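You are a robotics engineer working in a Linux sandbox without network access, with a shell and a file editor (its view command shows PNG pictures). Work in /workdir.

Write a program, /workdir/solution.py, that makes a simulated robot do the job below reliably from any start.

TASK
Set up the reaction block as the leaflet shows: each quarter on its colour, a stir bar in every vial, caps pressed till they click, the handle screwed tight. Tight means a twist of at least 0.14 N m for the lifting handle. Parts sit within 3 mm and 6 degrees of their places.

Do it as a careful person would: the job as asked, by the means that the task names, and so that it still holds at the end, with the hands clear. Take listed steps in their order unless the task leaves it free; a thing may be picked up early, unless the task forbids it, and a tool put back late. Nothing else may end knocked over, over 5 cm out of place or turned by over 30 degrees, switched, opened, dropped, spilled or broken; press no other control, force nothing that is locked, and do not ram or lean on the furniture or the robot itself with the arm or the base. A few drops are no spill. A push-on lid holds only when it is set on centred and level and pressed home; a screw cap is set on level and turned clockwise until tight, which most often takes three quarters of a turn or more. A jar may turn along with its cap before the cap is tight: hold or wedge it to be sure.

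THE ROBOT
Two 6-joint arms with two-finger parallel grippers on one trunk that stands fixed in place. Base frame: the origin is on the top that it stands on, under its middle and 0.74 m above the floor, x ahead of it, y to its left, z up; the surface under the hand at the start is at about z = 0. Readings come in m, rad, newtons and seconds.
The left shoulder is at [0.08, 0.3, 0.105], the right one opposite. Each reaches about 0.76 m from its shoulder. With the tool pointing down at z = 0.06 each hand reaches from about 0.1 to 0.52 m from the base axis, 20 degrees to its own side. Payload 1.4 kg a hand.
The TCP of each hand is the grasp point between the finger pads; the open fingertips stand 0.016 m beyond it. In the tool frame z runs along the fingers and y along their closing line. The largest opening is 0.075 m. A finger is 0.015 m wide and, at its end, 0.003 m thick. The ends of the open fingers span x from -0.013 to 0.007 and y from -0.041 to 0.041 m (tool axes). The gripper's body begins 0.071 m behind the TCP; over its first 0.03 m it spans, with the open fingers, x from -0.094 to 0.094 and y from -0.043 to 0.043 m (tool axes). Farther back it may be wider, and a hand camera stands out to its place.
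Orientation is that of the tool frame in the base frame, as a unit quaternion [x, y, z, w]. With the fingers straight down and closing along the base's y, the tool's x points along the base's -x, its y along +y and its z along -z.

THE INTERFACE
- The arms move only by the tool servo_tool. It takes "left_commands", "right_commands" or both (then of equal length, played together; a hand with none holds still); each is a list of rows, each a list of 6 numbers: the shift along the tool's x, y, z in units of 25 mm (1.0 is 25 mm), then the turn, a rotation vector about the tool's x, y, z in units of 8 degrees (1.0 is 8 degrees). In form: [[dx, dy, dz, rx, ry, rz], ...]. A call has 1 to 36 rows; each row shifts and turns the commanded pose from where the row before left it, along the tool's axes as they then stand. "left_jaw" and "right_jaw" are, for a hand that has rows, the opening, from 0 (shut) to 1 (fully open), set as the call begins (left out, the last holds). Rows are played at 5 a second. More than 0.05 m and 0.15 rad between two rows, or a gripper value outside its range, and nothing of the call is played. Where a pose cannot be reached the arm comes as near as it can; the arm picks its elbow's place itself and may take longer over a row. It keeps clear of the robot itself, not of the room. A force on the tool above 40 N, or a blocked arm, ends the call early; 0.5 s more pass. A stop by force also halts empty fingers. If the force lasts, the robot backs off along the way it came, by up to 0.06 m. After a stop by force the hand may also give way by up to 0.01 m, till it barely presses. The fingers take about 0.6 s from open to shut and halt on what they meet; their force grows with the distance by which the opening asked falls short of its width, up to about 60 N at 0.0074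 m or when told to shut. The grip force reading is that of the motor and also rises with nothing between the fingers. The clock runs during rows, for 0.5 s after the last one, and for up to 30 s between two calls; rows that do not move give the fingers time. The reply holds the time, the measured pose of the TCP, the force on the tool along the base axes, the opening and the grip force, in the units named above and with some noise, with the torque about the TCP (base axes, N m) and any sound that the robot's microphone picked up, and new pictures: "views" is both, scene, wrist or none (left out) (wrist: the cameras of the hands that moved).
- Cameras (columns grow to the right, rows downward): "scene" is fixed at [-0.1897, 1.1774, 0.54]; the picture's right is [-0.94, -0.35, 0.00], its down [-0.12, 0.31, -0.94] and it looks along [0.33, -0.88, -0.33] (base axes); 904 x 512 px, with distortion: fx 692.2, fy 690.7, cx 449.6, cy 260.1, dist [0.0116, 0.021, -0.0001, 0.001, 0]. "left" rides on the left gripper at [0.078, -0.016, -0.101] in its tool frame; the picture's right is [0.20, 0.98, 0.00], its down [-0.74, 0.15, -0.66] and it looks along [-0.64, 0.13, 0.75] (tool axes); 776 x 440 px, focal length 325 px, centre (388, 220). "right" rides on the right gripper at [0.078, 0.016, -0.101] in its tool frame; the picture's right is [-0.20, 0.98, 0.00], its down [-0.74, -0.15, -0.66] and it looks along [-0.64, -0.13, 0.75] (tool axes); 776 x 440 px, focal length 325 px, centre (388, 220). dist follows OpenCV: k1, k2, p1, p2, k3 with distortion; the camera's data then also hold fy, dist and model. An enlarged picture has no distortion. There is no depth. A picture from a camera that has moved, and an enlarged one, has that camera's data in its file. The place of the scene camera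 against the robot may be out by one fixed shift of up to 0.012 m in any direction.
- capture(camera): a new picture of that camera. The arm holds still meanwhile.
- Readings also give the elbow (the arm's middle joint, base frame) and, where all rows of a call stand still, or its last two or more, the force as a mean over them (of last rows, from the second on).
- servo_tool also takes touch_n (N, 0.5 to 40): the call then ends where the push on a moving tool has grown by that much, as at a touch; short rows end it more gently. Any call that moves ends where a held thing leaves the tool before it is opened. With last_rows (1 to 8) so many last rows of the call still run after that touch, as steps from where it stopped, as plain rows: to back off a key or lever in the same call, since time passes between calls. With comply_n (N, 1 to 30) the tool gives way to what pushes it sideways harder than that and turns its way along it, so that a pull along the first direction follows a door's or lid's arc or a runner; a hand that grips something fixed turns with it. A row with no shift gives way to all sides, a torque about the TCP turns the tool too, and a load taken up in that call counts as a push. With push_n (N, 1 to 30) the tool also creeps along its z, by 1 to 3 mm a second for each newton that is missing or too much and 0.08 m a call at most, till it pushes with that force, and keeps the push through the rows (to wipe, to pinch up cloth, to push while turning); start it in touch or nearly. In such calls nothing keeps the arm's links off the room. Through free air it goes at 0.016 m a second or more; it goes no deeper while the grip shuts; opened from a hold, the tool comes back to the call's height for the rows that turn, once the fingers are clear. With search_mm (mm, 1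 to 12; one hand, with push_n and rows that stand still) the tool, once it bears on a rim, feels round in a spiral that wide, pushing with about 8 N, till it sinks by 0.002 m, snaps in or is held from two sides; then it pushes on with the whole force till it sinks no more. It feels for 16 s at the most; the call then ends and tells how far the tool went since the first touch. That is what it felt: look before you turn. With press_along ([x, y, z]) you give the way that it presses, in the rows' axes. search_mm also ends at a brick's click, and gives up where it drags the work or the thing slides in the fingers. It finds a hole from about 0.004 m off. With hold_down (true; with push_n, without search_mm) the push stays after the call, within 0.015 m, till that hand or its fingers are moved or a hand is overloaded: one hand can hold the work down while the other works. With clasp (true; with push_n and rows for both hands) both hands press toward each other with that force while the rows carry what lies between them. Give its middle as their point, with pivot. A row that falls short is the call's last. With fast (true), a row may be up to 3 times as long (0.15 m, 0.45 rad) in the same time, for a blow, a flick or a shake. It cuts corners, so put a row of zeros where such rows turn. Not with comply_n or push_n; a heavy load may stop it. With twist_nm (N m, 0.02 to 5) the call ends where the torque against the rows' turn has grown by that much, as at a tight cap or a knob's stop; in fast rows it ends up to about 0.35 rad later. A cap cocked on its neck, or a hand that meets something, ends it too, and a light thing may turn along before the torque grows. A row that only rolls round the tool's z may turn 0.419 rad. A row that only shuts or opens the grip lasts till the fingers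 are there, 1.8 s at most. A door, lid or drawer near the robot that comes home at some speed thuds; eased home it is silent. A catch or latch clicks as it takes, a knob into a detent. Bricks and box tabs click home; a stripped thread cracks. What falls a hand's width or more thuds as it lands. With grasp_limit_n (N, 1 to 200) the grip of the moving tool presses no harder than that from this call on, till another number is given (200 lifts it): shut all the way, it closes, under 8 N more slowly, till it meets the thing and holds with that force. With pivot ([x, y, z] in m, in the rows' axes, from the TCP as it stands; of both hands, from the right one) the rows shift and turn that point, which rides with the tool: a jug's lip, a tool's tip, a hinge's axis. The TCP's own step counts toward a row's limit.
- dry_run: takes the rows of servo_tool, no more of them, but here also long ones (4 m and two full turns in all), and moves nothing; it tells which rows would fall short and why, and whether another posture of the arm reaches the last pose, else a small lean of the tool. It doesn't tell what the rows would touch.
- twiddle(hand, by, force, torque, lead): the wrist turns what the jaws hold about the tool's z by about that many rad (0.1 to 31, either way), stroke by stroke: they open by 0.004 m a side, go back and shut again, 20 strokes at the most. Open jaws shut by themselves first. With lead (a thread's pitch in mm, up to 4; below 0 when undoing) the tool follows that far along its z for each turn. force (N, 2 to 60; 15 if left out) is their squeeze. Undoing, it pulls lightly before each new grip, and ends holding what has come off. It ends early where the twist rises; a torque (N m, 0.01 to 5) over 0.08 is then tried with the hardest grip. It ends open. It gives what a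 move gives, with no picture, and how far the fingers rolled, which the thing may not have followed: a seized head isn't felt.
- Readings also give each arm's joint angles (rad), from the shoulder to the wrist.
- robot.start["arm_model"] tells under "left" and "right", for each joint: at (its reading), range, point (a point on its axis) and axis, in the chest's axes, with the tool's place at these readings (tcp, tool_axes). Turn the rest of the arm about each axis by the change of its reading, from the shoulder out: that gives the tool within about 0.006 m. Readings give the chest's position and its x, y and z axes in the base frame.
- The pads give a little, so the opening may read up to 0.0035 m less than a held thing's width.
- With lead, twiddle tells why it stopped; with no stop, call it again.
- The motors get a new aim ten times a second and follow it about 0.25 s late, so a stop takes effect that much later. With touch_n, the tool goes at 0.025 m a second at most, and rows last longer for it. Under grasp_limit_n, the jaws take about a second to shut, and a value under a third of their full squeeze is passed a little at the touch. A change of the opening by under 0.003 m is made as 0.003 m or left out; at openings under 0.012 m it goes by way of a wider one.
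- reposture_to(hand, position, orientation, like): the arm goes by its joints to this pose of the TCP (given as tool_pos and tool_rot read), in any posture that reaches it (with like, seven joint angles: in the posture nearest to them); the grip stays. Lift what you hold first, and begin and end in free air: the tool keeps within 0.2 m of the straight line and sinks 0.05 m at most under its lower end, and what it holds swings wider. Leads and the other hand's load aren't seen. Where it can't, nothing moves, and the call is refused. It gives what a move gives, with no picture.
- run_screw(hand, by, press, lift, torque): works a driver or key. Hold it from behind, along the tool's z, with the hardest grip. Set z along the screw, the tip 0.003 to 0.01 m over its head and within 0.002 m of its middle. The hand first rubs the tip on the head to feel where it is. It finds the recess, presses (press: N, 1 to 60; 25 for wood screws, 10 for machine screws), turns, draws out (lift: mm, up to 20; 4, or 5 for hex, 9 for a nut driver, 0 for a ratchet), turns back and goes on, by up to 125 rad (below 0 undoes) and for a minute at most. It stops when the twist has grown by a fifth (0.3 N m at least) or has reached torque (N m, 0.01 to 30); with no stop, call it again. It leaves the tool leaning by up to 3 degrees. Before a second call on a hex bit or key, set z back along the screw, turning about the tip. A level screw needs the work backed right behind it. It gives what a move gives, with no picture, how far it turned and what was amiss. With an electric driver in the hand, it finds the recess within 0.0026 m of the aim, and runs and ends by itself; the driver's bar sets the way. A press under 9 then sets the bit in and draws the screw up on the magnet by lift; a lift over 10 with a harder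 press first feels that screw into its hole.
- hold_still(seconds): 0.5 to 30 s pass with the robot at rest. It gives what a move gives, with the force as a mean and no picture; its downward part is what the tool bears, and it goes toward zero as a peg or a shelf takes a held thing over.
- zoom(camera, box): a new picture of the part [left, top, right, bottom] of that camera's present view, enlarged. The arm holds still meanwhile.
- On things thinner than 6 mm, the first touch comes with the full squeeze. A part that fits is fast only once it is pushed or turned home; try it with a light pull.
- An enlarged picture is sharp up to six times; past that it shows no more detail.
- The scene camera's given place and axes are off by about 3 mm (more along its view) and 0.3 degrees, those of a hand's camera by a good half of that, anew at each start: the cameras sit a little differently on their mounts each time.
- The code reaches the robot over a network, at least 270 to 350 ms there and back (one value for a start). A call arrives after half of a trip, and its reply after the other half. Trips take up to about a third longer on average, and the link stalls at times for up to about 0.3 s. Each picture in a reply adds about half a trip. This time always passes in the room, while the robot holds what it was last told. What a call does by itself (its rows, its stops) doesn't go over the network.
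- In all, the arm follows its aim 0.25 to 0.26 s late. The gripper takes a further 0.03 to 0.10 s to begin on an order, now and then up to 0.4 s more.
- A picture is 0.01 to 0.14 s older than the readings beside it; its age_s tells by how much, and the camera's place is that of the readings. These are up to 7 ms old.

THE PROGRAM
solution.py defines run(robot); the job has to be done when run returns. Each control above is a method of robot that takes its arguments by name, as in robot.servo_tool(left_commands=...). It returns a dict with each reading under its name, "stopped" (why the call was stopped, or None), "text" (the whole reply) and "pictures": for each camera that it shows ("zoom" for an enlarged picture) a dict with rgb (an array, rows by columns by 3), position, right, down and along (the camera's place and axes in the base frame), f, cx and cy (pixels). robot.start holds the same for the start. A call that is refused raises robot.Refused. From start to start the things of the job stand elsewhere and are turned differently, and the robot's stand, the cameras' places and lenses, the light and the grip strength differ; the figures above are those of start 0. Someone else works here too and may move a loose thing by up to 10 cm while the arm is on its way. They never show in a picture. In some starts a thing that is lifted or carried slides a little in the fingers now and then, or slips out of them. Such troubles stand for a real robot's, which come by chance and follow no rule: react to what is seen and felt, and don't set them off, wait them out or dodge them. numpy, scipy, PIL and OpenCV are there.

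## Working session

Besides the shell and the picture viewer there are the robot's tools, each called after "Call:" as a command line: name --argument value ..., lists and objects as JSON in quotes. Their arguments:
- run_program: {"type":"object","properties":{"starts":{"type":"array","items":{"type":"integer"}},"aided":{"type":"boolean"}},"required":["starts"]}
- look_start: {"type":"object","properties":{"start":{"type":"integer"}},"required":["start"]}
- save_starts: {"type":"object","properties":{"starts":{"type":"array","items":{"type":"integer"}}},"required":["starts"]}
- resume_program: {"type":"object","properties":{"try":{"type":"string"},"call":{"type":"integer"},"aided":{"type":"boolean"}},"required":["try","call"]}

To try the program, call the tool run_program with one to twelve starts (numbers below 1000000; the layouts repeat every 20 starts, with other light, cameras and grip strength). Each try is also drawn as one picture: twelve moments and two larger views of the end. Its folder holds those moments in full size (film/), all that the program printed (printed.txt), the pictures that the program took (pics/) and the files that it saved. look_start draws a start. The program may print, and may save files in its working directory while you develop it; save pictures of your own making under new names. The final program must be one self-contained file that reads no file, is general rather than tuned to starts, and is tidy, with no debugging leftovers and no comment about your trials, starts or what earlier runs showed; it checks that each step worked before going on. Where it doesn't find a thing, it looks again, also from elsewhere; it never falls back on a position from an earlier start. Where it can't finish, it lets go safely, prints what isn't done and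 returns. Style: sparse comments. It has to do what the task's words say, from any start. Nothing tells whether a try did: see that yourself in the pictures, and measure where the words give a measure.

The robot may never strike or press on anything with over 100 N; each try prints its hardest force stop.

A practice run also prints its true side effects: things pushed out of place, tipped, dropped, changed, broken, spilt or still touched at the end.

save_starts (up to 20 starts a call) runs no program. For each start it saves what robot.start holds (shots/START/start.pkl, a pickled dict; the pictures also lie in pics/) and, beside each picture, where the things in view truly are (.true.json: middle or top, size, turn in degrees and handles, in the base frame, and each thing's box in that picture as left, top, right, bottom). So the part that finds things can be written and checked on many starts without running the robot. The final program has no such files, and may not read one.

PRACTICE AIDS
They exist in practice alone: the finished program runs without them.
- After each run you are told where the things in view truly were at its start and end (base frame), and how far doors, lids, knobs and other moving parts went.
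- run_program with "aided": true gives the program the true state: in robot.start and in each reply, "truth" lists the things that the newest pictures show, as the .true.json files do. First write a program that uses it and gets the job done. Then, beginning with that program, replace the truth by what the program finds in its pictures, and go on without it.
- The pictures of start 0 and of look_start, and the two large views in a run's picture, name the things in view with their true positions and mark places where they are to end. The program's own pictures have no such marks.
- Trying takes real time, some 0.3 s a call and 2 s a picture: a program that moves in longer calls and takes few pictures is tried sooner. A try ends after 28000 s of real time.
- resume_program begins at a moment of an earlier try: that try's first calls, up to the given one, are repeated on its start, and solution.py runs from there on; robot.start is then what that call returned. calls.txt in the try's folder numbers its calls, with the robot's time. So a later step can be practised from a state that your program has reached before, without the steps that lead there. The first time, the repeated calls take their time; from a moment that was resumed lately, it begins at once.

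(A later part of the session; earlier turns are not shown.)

Call:
run_program --starts '[66,67,68,69,71,73,78,79,80,82,84,90]'

```text
start 66: the program ran to its end; ended at 1288 s after 636 calls; force stops 0; side effects: none; picture: runs/022_start66/film.png
truly, at the start (base frame, m): round stirrer middle [0.311, 0.081, 0.059], turned -88.0 degrees; insulating ring middle [0.472, 0.438, 0.019], turned 61.0 degrees; red quarter block middle [0.45, 0.25, 0.023], turned -90.0 degrees; glass vial middle [0.458, -0.066, 0.037], turned -88.0 degrees; yellow quarter block middle [0.285, 0.43, 0.023], turned -90.0 degrees; glass vial middle [0.26, -0.284, 0.037], turned -40.0 degrees; green quarter block middle [0.29, 0.24, 0.023], turned -90.0 degrees; glass vial middle [0.253, -0.358, 0.031], turned -45.0 degrees; short stir bar middle [0.294, -0.213, 0.018], turned -88.0 degrees; blue quarter block middle [0.285, 0.335, 0.023], turned -90.0 degrees; glass vial middle [0.391, -0.266, 0.037], turned 121.0 degrees; short stir bar middle [0.297, -0.283, 0.018], turned -88.0 degrees; temperature probe middle [0.364, 0.209, 0.056], turned -90.0 degrees; vial cap middle [0.39, -0.151, 0.012], turned 91.0 degrees; vial cap middle [0.323, -0.368, 0.006], turned 162.0 degrees; vial cap middle [0.445, -0.233, 0.012], turned -90.0 degrees
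truly, at the end (base frame, m): round stirrer middle [0.311, 0.081, 0.059], turned -88.0 degrees; insulating ring middle [0.333, 0.082, 0.08], turned 13.0 degrees; red quarter block middle [0.365, 0.052, 0.089], turned -88.0 degrees; glass vial middle [0.359, 0.109, 0.108], turned 158.0 degrees; short stir bar middle [0.308, 0.11, 0.084], turned -139.0 degrees; yellow quarter block middle [0.363, 0.115, 0.089], turned 2.0 degrees; glass vial middle [0.36, 0.058, 0.108], turned 138.0 degrees; short stir bar middle [0.359, 0.11, 0.084], turned 174.0 degrees; green quarter block middle [0.301, 0.113, 0.089], turned 92.0 degrees; glass vial middle [0.306, 0.108, 0.108], turned -118.0 degrees; short stir bar middle [0.361, 0.056, 0.084], turned -149.0 degrees; blue quarter block middle [0.303, 0.05, 0.089], turned -178.0 degrees; glass vial middle [0.308, 0.056, 0.108], turned 165.0 degrees; short stir bar middle [0.307, 0.055, 0.084], turned -42.0 degrees; temperature probe middle [0.345, 0.031, 0.127], turned -75.0 degrees; vial cap middle [0.359, 0.109, 0.137], turned 22.0 degrees

start 67: the program ran to its end; ended at 1246 s after 585 calls; force stops 0; side effects: none; picture: runs/022_start67/film.png
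truly, at the start (base frame, m): round stirrer middle [0.31, 0.121, 0.059], turned -98.0 degrees; insulating ring middle [0.463, 0.47, 0.02], turned 156.0 degrees; red quarter block middle [0.45, 0.303, 0.023], turned 52.0 degrees; glass vial middle [0.445, -0.034, 0.037], turned -90.0 degrees; yellow quarter block middle [0.242, 0.499, 0.023], turned 166.0 degrees; glass vial middle [0.404, -0.128, 0.037], turned -169.0 degrees; short stir bar middle [0.276, -0.104, 0.018], turned -90.0 degrees; green quarter block middle [0.29, 0.29, 0.023], turned -90.0 degrees; glass vial middle [0.448, -0.317, 0.031], turned 3.0 degrees; short stir bar middle [0.276, -0.174, 0.018], turned -90.0 degrees; blue quarter block middle [0.248, 0.387, 0.023], turned -145.0 degrees; glass vial middle [0.358, -0.152, 0.037], turned 78.0 degrees; temperature probe middle [0.364, 0.259, 0.056], turned -90.0 degrees; vial cap middle [0.48, -0.165, 0.012], turned 50.0 degrees; vial cap middle [0.337, -0.281, 0.012], turned -22.0 degrees; vial cap middle [0.273, -0.314, 0.006], turned -28.0 degrees
truly, at the end (base frame, m): round stirrer middle [0.31, 0.121, 0.059], turned -98.0 degrees; insulating ring middle [0.332, 0.118, 0.08], turned 97.0 degrees; red quarter block middle [0.359, 0.082, 0.089], turned -98.0 degrees; glass vial middle [0.362, 0.141, 0.108], turned 161.0 degrees; short stir bar middle [0.31, 0.146, 0.084], turned -151.0 degrees; yellow quarter block middle [0.368, 0.145, 0.089], turned -7.0 degrees; glass vial middle [0.355, 0.088, 0.108], turned 2.0 degrees; short stir bar middle [0.362, 0.141, 0.084], turned -86.0 degrees; green quarter block middle [0.306, 0.154, 0.089], turned 82.0 degrees; glass vial middle [0.303, 0.095, 0.108], turned 39.0 degrees; short stir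 bar middle [0.354, 0.086, 0.084], turned 1.0 degrees; blue quarter block middle [0.297, 0.091, 0.089], turned 173.0 degrees; glass vial middle [0.31, 0.148, 0.108], turned 89.0 degrees; short stir bar middle [0.303, 0.092, 0.084], turned -102.0 degrees; temperature probe middle [0.335, 0.063, 0.127], turned -82.0 degrees; vial cap middle [0.362, 0.141, 0.137], turned 60.0 degrees

start 68: the program ran to its end; ended at 1230 s after 581 calls; force stops 0; side effects: none; picture: runs/022_start68/film.png
truly, at the start (base frame, m): round stirrer middle [0.321, 0.116, 0.059], turned -87.0 degrees; insulating ring middle [0.408, 0.531, 0.02], turned 89.0 degrees; red quarter block middle [0.431, 0.307, 0.023], turned 85.0 degrees; glass vial middle [0.498, -0.03, 0.037], turned -98.0 degrees; yellow quarter block middle [0.237, 0.511, 0.023], turned 11.0 degrees; glass vial middle [0.486, -0.091, 0.037], turned 115.0 degrees; green quarter block middle [0.29, 0.29, 0.023], turned -90.0 degrees; glass vial middle [0.254, -0.331, 0.031], turned 158.0 degrees; blue quarter block middle [0.285, 0.385, 0.023], turned -90.0 degrees; glass vial middle [0.319, -0.284, 0.037], turned 115.0 degrees; temperature probe middle [0.364, 0.259, 0.056], turned -90.0 degrees; vial cap middle [0.462, -0.32, 0.006], turned 52.0 degrees; vial cap middle [0.375, -0.187, 0.012], turned -146.0 degrees; vial cap middle [0.389, -0.298, 0.01], turned -162.0 degrees; lifting handle middle [0.365, 0.33, 0.043], turned -90.0 degrees; block board middle [0.37, 0.38, 0.018], turned -90.0 degrees
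truly, at the end (base frame, m): round stirrer middle [0.321, 0.116, 0.059], turned -87.0 degrees; insulating ring middle [0.343, 0.117, 0.08], turned 21.0 degrees; red quarter block middle [0.376, 0.087, 0.089], turned -87.0 degrees; glass vial middle [0.369, 0.144, 0.108], turned -168.0 degrees; short stir bar middle [0.317, 0.14, 0.084], turned 169.0 degrees; yellow quarter block middle [0.373, 0.151, 0.089], turned 4.0 degrees; glass vial middle [0.317, 0.141, 0.108], turned 121.0 degrees; short stir bar middle [0.371, 0.144, 0.084], turned -161.0 degrees; green quarter block middle [0.311, 0.146, 0.089], turned 93.0 degrees; glass vial middle [0.371, 0.092, 0.108], turned -146.0 degrees; short stir bar middle [0.321, 0.093, 0.084], turned -26.0 degrees; blue quarter block middle [0.314, 0.083, 0.089], turned -177.0 degrees; glass vial middle [0.318, 0.089, 0.108], turned 159.0 degrees; short stir bar middle [0.372, 0.092, 0.084], turned -138.0 degrees; temperature probe middle [0.357, 0.065, 0.127], turned -83.0 degrees; vial cap middle [0.369, 0.144, 0.137], turned -42.0 degrees

start 69: the program ran to its end; ended at 1328 s after 602 calls; force stops 0; side effects: none; picture: runs/022_start69/film.png
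truly, at the start (base frame, m): round stirrer middle [0.326, 0.12, 0.059], turned -90.0 degrees; insulating ring middle [0.475, 0.436, 0.02], turned 89.0 degrees; red quarter block middle [0.452, 0.296, 0.023], turned -124.0 degrees; glass vial middle [0.484, -0.046, 0.037], turned 30.0 degrees; glass vial middle [0.475, -0.146, 0.037], turned 119.0 degrees; green quarter block middle [0.236, 0.263, 0.023], turned 60.0 degrees; glass vial middle [0.202, -0.258, 0.013], turned 90.0 degrees; blue quarter block middle [0.257, 0.41, 0.023], turned 15.0 degrees; glass vial middle [0.477, -0.213, 0.037], turned 92.0 degrees; temperature probe middle [0.353, 0.252, 0.056], turned -87.0 degrees; vial cap middle [0.333, 0.001, 0.012], turned -137.0 degrees; vial cap middle [0.36, -0.205, 0.012], turned -56.0 degrees; vial cap middle [0.416, -0.324, 0.006], turned 177.0 degrees; vial cap middle [0.319, -0.295, 0.011], turned 70.0 degrees; lifting handle middle [0.351, 0.322, 0.043], turned -87.0 degrees; block board middle [0.354, 0.373, 0.018], turned -87.0 degrees
truly, at the end (base frame, m): round stirrer middle [0.325, 0.12, 0.059], turned -90.0 degrees; insulating ring middle [0.348, 0.12, 0.08], turned 38.0 degrees; red quarter block middle [0.379, 0.088, 0.089], turned -90.0 degrees; glass vial middle [0.375, 0.147, 0.108], turned -36.0 degrees; short stir bar middle [0.319, 0.147, 0.084], turned -133.0 degrees; yellow quarter block middle [0.379, 0.152, 0.089], turned 1.0 degrees; glass vial middle [0.322, 0.147, 0.108], turned 147.0 degrees; short stir bar middle [0.375, 0.092, 0.084], turned -133.0 degrees; green quarter block middle [0.317, 0.152, 0.089], turned 90.0 degrees; glass vial middle [0.322, 0.093, 0.108], turned -22.0 degrees; short stir bar middle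 [0.377, 0.147, 0.084], turned 179.0 degrees; blue quarter block middle [0.317, 0.088, 0.089], turned -180.0 degrees; glass vial middle [0.374, 0.094, 0.108], turned 127.0 degrees; short stir bar middle [0.317, 0.093, 0.084], turned -97.0 degrees; temperature probe middle [0.359, 0.068, 0.127], turned -81.0 degrees; vial cap middle [0.375, 0.147, 0.137], turned 98.0 degrees

start 71: the program ran to its end; ended at 1336 s after 631 calls; force stops 0; side effects: none; picture: runs/022_start71/film.png
truly, at the start (base frame, m): round stirrer middle [0.326, 0.07, 0.059], turned -90.0 degrees; insulating ring middle [0.49, 0.402, 0.02], turned -96.0 degrees; red quarter block middle [0.45, 0.25, 0.023], turned -90.0 degrees; glass vial middle [0.407, -0.101, 0.037], turned 176.0 degrees; yellow quarter block middle [0.285, 0.43, 0.023], turned -90.0 degrees; glass vial middle [0.47, -0.378, 0.013], turned -178.0 degrees; green quarter block middle [0.251, 0.217, 0.023], turned -83.0 degrees; glass vial middle [0.373, -0.285, 0.037], turned 93.0 degrees; short stir bar middle [0.285, -0.225, 0.018], turned -90.0 degrees; blue quarter block middle [0.286, 0.309, 0.023], turned -127.0 degrees; glass vial middle [0.266, -0.381, 0.031], turned -30.0 degrees; short stir bar middle [0.285, -0.295, 0.018], turned -90.0 degrees; temperature probe middle [0.364, 0.209, 0.056], turned -90.0 degrees; vial cap middle [0.359, -0.215, 0.012], turned 35.0 degrees; vial cap middle [0.491, -0.17, 0.012], turned 70.0 degrees; vial cap middle [0.338, -0.347, 0.01], turned 172.0 degrees
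truly, at the end (base frame, m): round stirrer middle [0.325, 0.07, 0.059], turned -90.0 degrees; insulating ring middle [0.348, 0.07, 0.08], turned -146.0 degrees; red quarter block middle [0.379, 0.039, 0.089], turned -91.0 degrees; glass vial middle [0.375, 0.096, 0.108], turned 71.0 degrees; short stir bar middle [0.319, 0.095, 0.084], turned -70.0 degrees; yellow quarter block middle [0.38, 0.101, 0.089], turned 0.0 degrees; glass vial middle [0.322, 0.044, 0.108], turned -71.0 degrees; short stir bar middle [0.375, 0.094, 0.084], turned 175.0 degrees; green quarter block middle [0.316, 0.101, 0.089], turned 89.0 degrees; glass vial middle [0.374, 0.044, 0.108], turned 116.0 degrees; short stir bar middle [0.319, 0.042, 0.084], turned -56.0 degrees; blue quarter block middle [0.317, 0.039, 0.089], turned 180.0 degrees; glass vial middle [0.321, 0.096, 0.108], turned -111.0 degrees; short stir bar middle [0.374, 0.044, 0.084], turned -165.0 degrees; temperature probe middle [0.359, 0.018, 0.127], turned -77.0 degrees; vial cap middle [0.375, 0.096, 0.137], turned 44.0 degrees

start 73: the program ran to its end; ended at 2138 s after 1186 calls; force stops 0; side effects: none; picture: runs/022_start73/film.png
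truly, at the start (base frame, m): round stirrer middle [0.308, 0.122, 0.059], turned -94.0 degrees; insulating ring middle [0.425, 0.499, 0.02], turned -92.0 degrees; red quarter block middle [0.46, 0.366, 0.023], turned -15.0 degrees; glass vial middle [0.455, -0.035, 0.037], turned -90.0 degrees; short stir bar middle [0.285, -0.035, 0.018], turned -90.0 degrees; yellow quarter block middle [0.275, 0.52, 0.023], turned -165.0 degrees; glass vial middle [0.374, -0.232, 0.037], turned -62.0 degrees; short stir bar middle [0.285, -0.105, 0.018], turned -90.0 degrees; green quarter block middle [0.301, 0.288, 0.023], turned -88.0 degrees; glass vial middle [0.361, -0.326, 0.031], turned -175.0 degrees; blue quarter block middle [0.294, 0.383, 0.023], turned -88.0 degrees; glass vial middle [0.499, -0.28, 0.037], turned 63.0 degrees; temperature probe middle [0.376, 0.26, 0.056], turned -88.0 degrees; vial cap middle [0.235, -0.208, 0.011], turned -102.0 degrees; vial cap middle [0.417, -0.33, 0.006], turned 16.0 degrees; vial cap middle [0.397, -0.116, 0.012], turned 71.0 degrees
truly, at the end (base frame, m): round stirrer middle [0.308, 0.122, 0.059], turned -94.0 degrees; insulating ring middle [0.33, 0.12, 0.08], turned -156.0 degrees; red quarter block middle [0.36, 0.086, 0.089], turned -95.0 degrees; glass vial middle [0.359, 0.144, 0.108], turned -78.0 degrees; short stir bar middle [0.304, 0.144, 0.084], turned 172.0 degrees; yellow quarter block middle [0.364, 0.15, 0.089], turned -4.0 degrees; glass vial middle [0.305, 0.149, 0.108], turned -30.0 degrees; short stir bar middle [0.361, 0.148, 0.084], turned 161.0 degrees; green quarter block middle [0.301, 0.154, 0.089], turned 86.0 degrees; glass vial middle [0.302, 0.098, 0.108], turned -112.0 degrees; short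 stir bar middle [0.248, 0.018, 0.004], turned 37.0 degrees; blue quarter block middle [0.297, 0.092, 0.089], turned 176.0 degrees; short stir bar middle [0.304, 0.096, 0.084], turned -49.0 degrees; temperature probe middle [0.373, 0.262, 0.056], turned -88.0 degrees; vial cap middle [0.359, 0.144, 0.137], turned 13.0 degrees; vial cap middle [0.305, 0.149, 0.137], turned -102.0 degrees
Stopped: a cap did not click. Not done: caps, temperature probe.

start 78: the program ran to its end; ended at 1350 s after 635 calls; force stops 0; side effects: none; picture: runs/022_start78/film.png
truly, at the start (base frame, m): round stirrer middle [0.324, 0.163, 0.059], turned -91.0 degrees; insulating ring middle [0.468, 0.526, 0.019], turned 176.0 degrees; red quarter block middle [0.427, 0.377, 0.023], turned 18.0 degrees; glass vial middle [0.496, 0.047, 0.037], turned -66.0 degrees; short stir bar middle [0.285, 0.015, 0.018], turned -90.0 degrees; yellow quarter block middle [0.27, 0.575, 0.023], turned 30.0 degrees; glass vial middle [0.312, -0.28, 0.031], turned 62.0 degrees; short stir bar middle [0.285, -0.055, 0.018], turned -90.0 degrees; green quarter block middle [0.234, 0.302, 0.023], turned -145.0 degrees; glass vial middle [0.245, -0.207, 0.037], turned -31.0 degrees; short stir bar middle [0.285, -0.125, 0.018], turned -90.0 degrees; blue quarter block middle [0.268, 0.424, 0.023], turned -88.0 degrees; glass vial middle [0.49, -0.192, 0.037], turned -3.0 degrees; short stir bar middle [0.285, -0.195, 0.018], turned -90.0 degrees; temperature probe middle [0.35, 0.301, 0.056], turned -88.0 degrees; vial cap middle [0.37, 0.015, 0.012], turned -90.0 degrees
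truly, at the end (base frame, m): round stirrer middle [0.324, 0.163, 0.059], turned -91.0 degrees; insulating ring middle [0.347, 0.163, 0.08], turned 114.0 degrees; red quarter block middle [0.377, 0.13, 0.089], turned -91.0 degrees; glass vial middle [0.374, 0.188, 0.108], turned 156.0 degrees; yellow quarter block middle [0.379, 0.194, 0.089], turned -1.0 degrees; glass vial middle [0.319, 0.136, 0.108], turned 119.0 degrees; green quarter block middle [0.316, 0.194, 0.089], turned 88.0 degrees; glass vial middle [0.321, 0.189, 0.108], turned 1.0 degrees; short stir bar middle [0.372, 0.191, 0.084], turned -170.0 degrees; blue quarter block middle [0.314, 0.131, 0.089], turned 179.0 degrees; glass vial middle [0.373, 0.137, 0.108], turned 173.0 degrees; temperature probe middle [0.354, 0.111, 0.127], turned -95.0 degrees; vial cap middle [0.374, 0.188, 0.137], turned -27.0 degrees; vial cap middle [0.373, 0.137, 0.137], turned 35.0 degrees; vial cap middle [0.321, 0.189, 0.137], turned -56.0 degrees; vial cap middle [0.319, 0.136, 0.137], turned -174.0 degrees

start 79: the program ran to its end; ended at 1357 s after 631 calls; force stops 0; side effects: none; picture: runs/022_start79/film.png
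truly, at the start (base frame, m): round stirrer middle [0.219, -0.035, 0.059], turned -94.0 degrees; insulating ring middle [0.408, 0.335, 0.02], turned -102.0 degrees; red quarter block middle [0.4, 0.15, 0.023], turned -90.0 degrees; glass vial middle [0.498, -0.303, 0.013], turned 90.0 degrees; short stir bar middle [0.235, -0.185, 0.018], turned -90.0 degrees; yellow quarter block middle [0.191, 0.347, 0.023], turned 62.0 degrees; glass vial middle [0.198, -0.282, 0.037], turned -88.0 degrees; short stir bar middle [0.235, -0.255, 0.018], turned -90.0 degrees; green quarter block middle [0.197, 0.141, 0.023], turned 30.0 degrees; glass vial middle [0.353, -0.477, 0.031], turned -83.0 degrees; short stir bar middle [0.235, -0.325, 0.018], turned -90.0 degrees; blue quarter block middle [0.235, 0.235, 0.023], turned -90.0 degrees; glass vial middle [0.369, -0.201, 0.037], turned -39.0 degrees; short stir bar middle [0.235, -0.395, 0.018], turned -90.0 degrees; vial cap middle [0.32, -0.185, 0.012], turned -90.0 degrees; vial cap middle [0.279, -0.271, 0.012], turned 3.0 degrees
truly, at the end (base frame, m): round stirrer middle [0.219, -0.035, 0.059], turned -94.0 degrees; insulating ring middle [0.241, -0.037, 0.08], turned -175.0 degrees; red quarter block middle [0.271, -0.07, 0.089], turned -94.0 degrees; glass vial middle [0.267, -0.064, 0.108], turned 151.0 degrees; short stir bar middle [0.269, -0.068, 0.084], turned -162.0 degrees; yellow quarter block middle [0.276, -0.007, 0.089], turned -4.0 degrees; glass vial middle [0.213, -0.061, 0.108], turned 100.0 degrees; short stir bar middle [0.214, -0.062, 0.084], turned 84.0 degrees; green quarter block middle [0.212, -0.004, 0.089], turned 86.0 degrees; glass vial middle [0.217, -0.009, 0.108], turned 49.0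 degrees; blue quarter block middle [0.207, -0.066, 0.089], turned 175.0 degrees; glass vial middle [0.271, -0.011, 0.108], turned -49.0 degrees; short stir bar middle [0.272, -0.011, 0.084], turned -70.0 degrees; temperature probe middle [0.249, -0.088, 0.127], turned -79.0 degrees; vial cap middle [0.271, -0.011, 0.137], turned -100.0 degrees; vial cap middle [0.217, -0.009, 0.137], turned 93.0 degrees

start 80: the program ran to its end; ended at 1362 s after 630 calls; force stops 0; side effects: none; picture: runs/022_start80/film.png
truly, at the start (base frame, m): round stirrer middle [0.219, 0.023, 0.059], turned -89.0 degrees; insulating ring middle [0.378, 0.38, 0.019], turned 174.0 degrees; red quarter block middle [0.366, 0.207, 0.023], turned -11.0 degrees; glass vial middle [0.391, -0.124, 0.037], turned -117.0 degrees; short stir bar middle [0.185, -0.135, 0.018], turned -90.0 degrees; yellow quarter block middle [0.186, 0.416, 0.023], turned -96.0 degrees; glass vial middle [0.199, -0.431, 0.031], turned -9.0 degrees; short stir bar middle [0.185, -0.205, 0.018], turned -90.0 degrees; glass vial middle [0.291, -0.43, 0.031], turned 143.0 degrees; short stir bar middle [0.185, -0.275, 0.018], turned -90.0 degrees; blue quarter block middle [0.243, 0.304, 0.023], turned -95.0 degrees; glass vial middle [0.232, -0.351, 0.037], turned -89.0 degrees; vial cap middle [0.224, -0.166, 0.012], turned 123.0 degrees; vial cap middle [0.135, -0.245, 0.011], turned -152.0 degrees; vial cap middle [0.297, -0.257, 0.012], turned -103.0 degrees; lifting handle middle [0.265, 0.23, 0.043], turned -90.0 degrees
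truly, at the end (base frame, m): round stirrer middle [0.219, 0.023, 0.059], turned -89.0 degrees; insulating ring middle [0.241, 0.023, 0.08], turned 96.0 degrees; red quarter block middle [0.274, -0.008, 0.089], turned -89.0 degrees; glass vial middle [0.266, 0.05, 0.108], turned 118.0 degrees; yellow quarter block middle [0.272, 0.054, 0.089], turned 1.0 degrees; glass vial middle [0.214, 0.049, 0.108], turned -41.0 degrees; short stir bar middle [0.267, 0.002, 0.084], turned -157.0 degrees; green quarter block middle [0.209, 0.054, 0.089], turned 91.0 degrees; glass vial middle [0.216, -0.004, 0.108], turned -142.0 degrees; blue quarter block middle [0.21, -0.009, 0.089], turned -180.0 degrees; glass vial middle [0.269, -0.003, 0.108], turned 108.0 degrees; short stir bar middle [0.215, -0.003, 0.084], turned 129.0 degrees; temperature probe middle [0.252, -0.028, 0.127], turned -83.0 degrees; vial cap middle [0.269, -0.003, 0.137], turned -165.0 degrees; vial cap middle [0.214, 0.049, 0.137], turned 149.0 degrees; vial cap middle [0.216, -0.004, 0.137], turned 40.0 degrees

start 82: the program ran to its end; ended at 1279 s after 602 calls; force stops 0; side effects: none; picture: runs/022_start82/film.png
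truly, at the start (base frame, m): round stirrer middle [0.316, 0.126, 0.059], turned -95.0 degrees; insulating ring middle [0.472, 0.501, 0.019], turned 93.0 degrees; red quarter block middle [0.44, 0.31, 0.023], turned -59.0 degrees; glass vial middle [0.496, -0.034, 0.037], turned 28.0 degrees; short stir bar middle [0.285, -0.035, 0.018], turned -90.0 degrees; yellow quarter block middle [0.247, 0.504, 0.023], turned 71.0 degrees; glass vial middle [0.397, -0.249, 0.037], turned 140.0 degrees; short stir bar middle [0.285, -0.105, 0.018], turned -90.0 degrees; green quarter block middle [0.29, 0.29, 0.023], turned -90.0 degrees; glass vial middle [0.365, -0.329, 0.031], turned 0.0 degrees; blue quarter block middle [0.285, 0.385, 0.023], turned -90.0 degrees; glass vial middle [0.479, -0.324, 0.031], turned 72.0 degrees; temperature probe middle [0.364, 0.259, 0.056], turned -90.0 degrees; vial cap middle [0.357, -0.002, 0.012], turned -107.0 degrees; vial cap middle [0.323, -0.059, 0.012], turned -26.0 degrees; vial cap middle [0.412, -0.066, 0.012], turned 52.0 degrees
truly, at the end (base frame, m): round stirrer middle [0.316, 0.126, 0.059], turned -95.0 degrees; insulating ring middle [0.338, 0.124, 0.08], turned 31.0 degrees; red quarter block middle [0.366, 0.09, 0.089], turned -95.0 degrees; glass vial middle [0.367, 0.148, 0.108], turned -80.0 degrees; short stir bar middle [0.369, 0.151, 0.084], turned 133.0 degrees; yellow quarter block middle [0.372, 0.153, 0.089], turned -5.0 degrees; glass vial middle [0.315, 0.153, 0.108], turned 171.0 degrees; short stir bar middle [0.316, 0.154, 0.084], turned 176.0 degrees; green quarter block middle [0.31, 0.158, 0.089], turned 85.0 degrees; glass vial middle [0.362, 0.096, 0.108], turned -158.0 degrees; short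 stir bar middle [0.363, 0.098, 0.084], turned 47.0 degrees; blue quarter block middle [0.304, 0.095, 0.089], turned 175.0 degrees; glass vial middle [0.31, 0.1, 0.108], turned 113.0 degrees; short stir bar middle [0.311, 0.102, 0.084], turned -51.0 degrees; temperature probe middle [0.343, 0.07, 0.127], turned -76.0 degrees; vial cap middle [0.367, 0.148, 0.137], turned 106.0 degrees

start 84: the program ran to its end; ended at 1340 s after 624 calls; force stops 0; side effects: none; picture: runs/022_start84/film.png
truly, at the start (base frame, m): round stirrer middle [0.329, 0.02, 0.059], turned -90.0 degrees; insulating ring middle [0.428, 0.385, 0.02], turned -85.0 degrees; red quarter block middle [0.471, 0.212, 0.023], turned 9.0 degrees; glass vial middle [0.55, -0.282, 0.013], turned 83.0 degrees; short stir bar middle [0.285, -0.135, 0.018], turned -90.0 degrees; yellow quarter block middle [0.256, 0.428, 0.023], turned -141.0 degrees; glass vial middle [0.387, -0.346, 0.037], turned 53.0 degrees; short stir bar middle [0.285, -0.205, 0.018], turned -90.0 degrees; green quarter block middle [0.247, 0.168, 0.023], turned -82.0 degrees; glass vial middle [0.481, -0.324, 0.037], turned -95.0 degrees; short stir bar middle [0.285, -0.275, 0.018], turned -90.0 degrees; blue quarter block middle [0.282, 0.326, 0.023], turned -50.0 degrees; glass vial middle [0.499, -0.416, 0.031], turned -143.0 degrees; short stir bar middle [0.285, -0.345, 0.018], turned -90.0 degrees; temperature probe middle [0.373, 0.156, 0.056], turned -90.0 degrees; vial cap middle [0.353, -0.112, 0.012], turned 140.0 degrees
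truly, at the end (base frame, m): round stirrer middle [0.33, 0.02, 0.059], turned -90.0 degrees; insulating ring middle [0.351, 0.02, 0.08], turned -134.0 degrees; red quarter block middle [0.384, -0.012, 0.089], turned -90.0 degrees; glass vial middle [0.378, -0.007, 0.108], turned 152.0 degrees; short stir bar middle [0.285, -0.135, 0.018], turned -90.0 degrees; yellow quarter block middle [0.383, 0.05, 0.089], turned 0.0 degrees; short stir bar middle [0.285, -0.205, 0.018], turned -90.0 degrees; green quarter block middle [0.321, 0.051, 0.089], turned 90.0 degrees; short stir bar middle [0.285, -0.275, 0.018], turned -90.0 degrees; blue quarter block middle [0.32, -0.011, 0.089], turned 179.0 degrees; glass vial middle [0.327, 0.045, 0.108], turned -39.0 degrees; short stir bar middle [0.285, -0.345, 0.018], turned -90.0 degrees; temperature probe middle [0.373, 0.156, 0.056], turned -90.0 degrees; vial cap middle [0.353, -0.112, 0.012], turned 140.0 degrees; vial cap middle [0.415, -0.24, 0.012], turned -148.0 degrees; vial cap middle [0.345, -0.271, 0.012], turned -177.0 degrees
Stopped: a part was not found. Not done: vials, stir bars, caps, temperature probe.

start 90: the program ran to its end; ended at 1308 s after 628 calls; force stops 0; side effects: none; picture: runs/022_start90/film.png
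truly, at the start (base frame, m): round stirrer middle [0.316, 0.174, 0.059], turned -88.0 degrees; insulating ring middle [0.422, 0.523, 0.02], turned 77.0 degrees; red quarter block middle [0.45, 0.35, 0.023], turned -90.0 degrees; glass vial middle [0.549, -0.11, 0.013], turned 93.0 degrees; yellow quarter block middle [0.251, 0.556, 0.023], turned 35.0 degrees; glass vial middle [0.41, -0.272, 0.031], turned 76.0 degrees; short stir bar middle [0.285, -0.055, 0.018], turned -90.0 degrees; green quarter block middle [0.29, 0.34, 0.023], turned -90.0 degrees; glass vial middle [0.197, -0.208, 0.013], turned 86.0 degrees; short stir bar middle [0.285, -0.125, 0.018], turned -90.0 degrees; blue quarter block middle [0.285, 0.435, 0.023], turned -90.0 degrees; glass vial middle [0.477, -0.014, 0.037], turned 31.0 degrees; short stir bar middle [0.285, -0.195, 0.018], turned -90.0 degrees; temperature probe middle [0.364, 0.309, 0.056], turned -90.0 degrees; vial cap middle [0.33, 0.045, 0.012], turned 98.0 degrees; vial cap middle [0.341, -0.043, 0.012], turned 6.0 degrees
truly, at the end (base frame, m): round stirrer middle [0.316, 0.174, 0.059], turned -88.0 degrees; insulating ring middle [0.338, 0.174, 0.08], turned 21.0 degrees; red quarter block middle [0.37, 0.143, 0.089], turned -88.0 degrees; glass vial middle [0.312, 0.148, 0.108], turned 152.0 degrees; short stir bar middle [0.312, 0.201, 0.084], turned -138.0 degrees; yellow quarter block middle [0.369, 0.208, 0.089], turned 2.0 degrees; glass vial middle [0.312, 0.201, 0.108], turned 87.0 degrees; short stir bar middle [0.364, 0.149, 0.084], turned -115.0 degrees; green quarter block middle [0.307, 0.206, 0.089], turned 91.0 degrees; glass vial middle [0.364, 0.149, 0.108], turned 84.0 degrees; short stir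 bar middle [0.364, 0.201, 0.084], turned -145.0 degrees; blue quarter block middle [0.307, 0.142, 0.089], turned -178.0 degrees; glass vial middle [0.364, 0.202, 0.108], turned -67.0 degrees; short stir bar middle [0.312, 0.147, 0.084], turned -32.0 degrees; temperature probe middle [0.351, 0.122, 0.127], turned -94.0 degrees; vial cap middle [0.364, 0.202, 0.137], turned -25.0 degrees
```

```bash
cd /workdir && ls runs/022_start73 runs/022_start73/film | head -40; ls runs/022_start73/pics | wc -l; cat runs/022_start73/printed.txt; head -5 runs/022_start73/calls.txt | cut -c1-250; cat dev/fn.sh dev/ms.py dev/rp.py dev/x_run.py src/dbg.py
```

```text
runs/022_start73:
calls.txt
film
film.png
pics
printed.txt
solution.py

runs/022_start73/film:
00_0s.png
01_60s.png
02_120s.png
03_209s.png
04_322s.png
05_515s.png
06_739s.png
07_962s.png
08_1191s.png
09_1465s.png
10_1801s.png
11_2138s.png
454
Stopped: a cap did not click. Not done: caps, temperature probe.
1 1.9 s servo_tool
2 2.3 s capture
3 5.4 s servo_tool
4 5.7 s capture
5 8.1 s servo_tool
show () 
{ 
    awk -v a=$2 -v b=$3 '{n=substr($1,2)+0; if(n>=a && n<=b) print}' runs/${RUN:-016}_start$1/log.txt | cut -c1-${4:-190}
}
import sys,glob,cv2
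sys.path.insert(0,'/workdir')
import rec
d,cols,w=sys.argv[1],int(sys.argv[2]),int(sys.argv[3])
fs=[f for n in sys.argv[4:] for f in sorted(glob.glob('/workdir/runs/%s/shot/%04d_*'%(d,int(n))))]
rec.sheet([cv2.imread(f)[...,::-1] for f in fs],'/workdir/view/m.png',cols,w,[f.split('/')[-1] for f in fs])
import sys,os,importlib.util,pickle
sys.path.insert(0,'/workdir');import rec
def replay(run,s,hook):
    d=f'/workdir/runs/{run}_start{s}'
    spec=importlib.util.spec_from_file_location('solution',d+'/solution.py');S=importlib.util.module_from_spec(spec);sys.modules['solution']=S;spec.loader.exec_module(S)
    f=open(d+'/rec.pkl','rb')
    def nxt():
        n,name,k,r,pics=pickle.load(f);r=dict(r);r['pictures']={c:dict(p,rgb=rec.rgb(p)) for c,p in pics.items()};return n,name,k,r
    class Fake(S.Recorder):
        def __init__(s):
            s.n=0;s.clock=0;s.start=nxt()[3];s.Refused=KeyError;S.REC=s
        def __getattr__(s,name):
            def g(**k):
                s.n,nm,kk,r=nxt()
                assert nm==name,(s.n,nm,name)
                if r.get('truth') and r['pictures']: s.true=r['truth']
                return r
            return g
    S.log=S.shot=S.checkpoint=lambda *a:None
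    robot=Fake();c=S.Job(robot);hook(S,c,robot,d)
    try: c.work();print(s,'ok',robot.n,flush=True)
    except Exception as e: print(s,'diverged',robot.n,repr(e)[:100],flush=True)
_run=run
def run(robot):
    robot=Recorder(robot)
    try: _run(robot);log('DONE')
    except Exception: log(traceback.format_exc());print('FAILED')
import pickle, os, sys, time, traceback
class Recorder:
    def __init__(s, robot):
        globals()['REC']=s; s.clock=0; s.r=robot; s.start=robot.start; s.Refused=robot.Refused; s.n=0; s.f=open('rec.pkl','wb'); s.keep('start',{},robot.start)
    def keep(s,name,k,r):
        pics={}
        if r.get('truth') and r.get('pictures'): s.true=r['truth']
        for c,p in (r.get('pictures') or {}).items():
            pics[c]={a:b for a,b in p.items() if a!='rgb'}
            pics[c]['png']=cv2.imencode('.webp',p['rgb'][...,::-1],[cv2.IMWRITE_WEBP_QUALITY,101])[1] if False else cv2.imencode('.png',p['rgb'][...,::-1],[cv2.IMWRITE_PNG_COMPRESSION,1])[1]
        pickle.dump((s.n,name,k,{a:b for a,b in r.items() if a!='pictures'},pics),s.f); s.f.flush()
    true=[]
    def nearest(s,part):
        key={'Ring':'ring','Quarter':part.shape.paint+' q','Handle':'handle','Vial':'glass','Cap':'cap','Probe':'probe','Bar':'bar','Stirrer':'stirrer'}[type(part.shape).__name__]
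        T=[t for t in s.true if key in t['name']]
        return min(T,key=lambda t:norm(np.array(t['centre'])-part.middle)) if T else None
    def truth(s,part):
        t=s.nearest(part)
        return t and (t['centre'],t['tilt'])
    def __getattr__(s,name):
        def f(**k):
            s.n+=1
            if s.clock>2700: raise RuntimeError('too long')
            try: r=getattr(s.r,name)(**k)
            except s.Refused as e:
                s.keep(name,k,{'refused':str(e)}); raise
            s.clock=r.get('clock',s.clock); s.keep(name,k,r); return r
        return f
def log(*a):
    with np.printoptions(precision=3,suppress=True,linewidth=200), open('log.txt','a') as f: print('[%d %.0f cpu%.0f]'%(REC.n,REC.clock,time.process_time()),*[round(float(x),4) if isinstance(x,(float,np.floating)) else x for x in a],file=f)
def tr(part,ref=None):
    def err(p):
        t=REC.nearest(p)
        c=put(p.T,np.array([-.022,0,.059])) if isinstance(p.shape,Stirrer) else put(p.T,about(2,np.pi/4).T@np.array([.0314,.0314,.017])-EX*PITCH_CIRCLE) if isinstance(p.shape,Quarter) else p.middle
        return (np.array(t['centre'])-c,t['tilt']) if t else (np.zeros(3)*np.nan,-1)
    e,t=err(part)
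    return 'TR %s tilt %d/%.0f'%(np.round((e-(err(ref)[0] if ref else 0))*1e3,1),t,np.degrees(tilt_of(part.T)))
def dump(tag,x):
    os.makedirs('dump',exist_ok=True);pickle.dump(x,open('dump/%04d_%s.pkl'%(REC.n,tag),'wb'))
def shot(v,tag):
    im=v.smooth.copy()
    for t in getattr(v,'traces',[]):
        for uv,o in zip(t.uv,t.agreement()): cv2.circle(im,tuple(np.round(np.clip(uv,-999,9999)*16).astype(int)),20,(0,255,0) if o>.5 else (255,0,255),-1,cv2.LINE_AA,4)
    os.makedirs('shot',exist_ok=True);cv2.imwrite('shot/%04d_%s.jpg'%(REC.n,tag.replace(' ','')),im[...,::-1],[cv2.IMWRITE_JPEG_QUALITY,90])
class _P(pickle.Pickler):
    def persistent_id(s,o):
        if isinstance(o,Recorder): return 'robot'
        if isinstance(o,type) and globals().get(o.__name__) is o and o.__module__==Part.__module__: return o.__name__
class _U(pickle.Unpickler):
    def persistent_load(s,k): return globals().get('REC') if k=='robot' else globals()[k]
def checkpoint(job):
    v,job.views=job.views,[]
    os.makedirs('state',exist_ok=True)
    with open('state/%04d.pkl'%REC.n,'wb') as f: _P(f).dump(job)
    job.views=v
```

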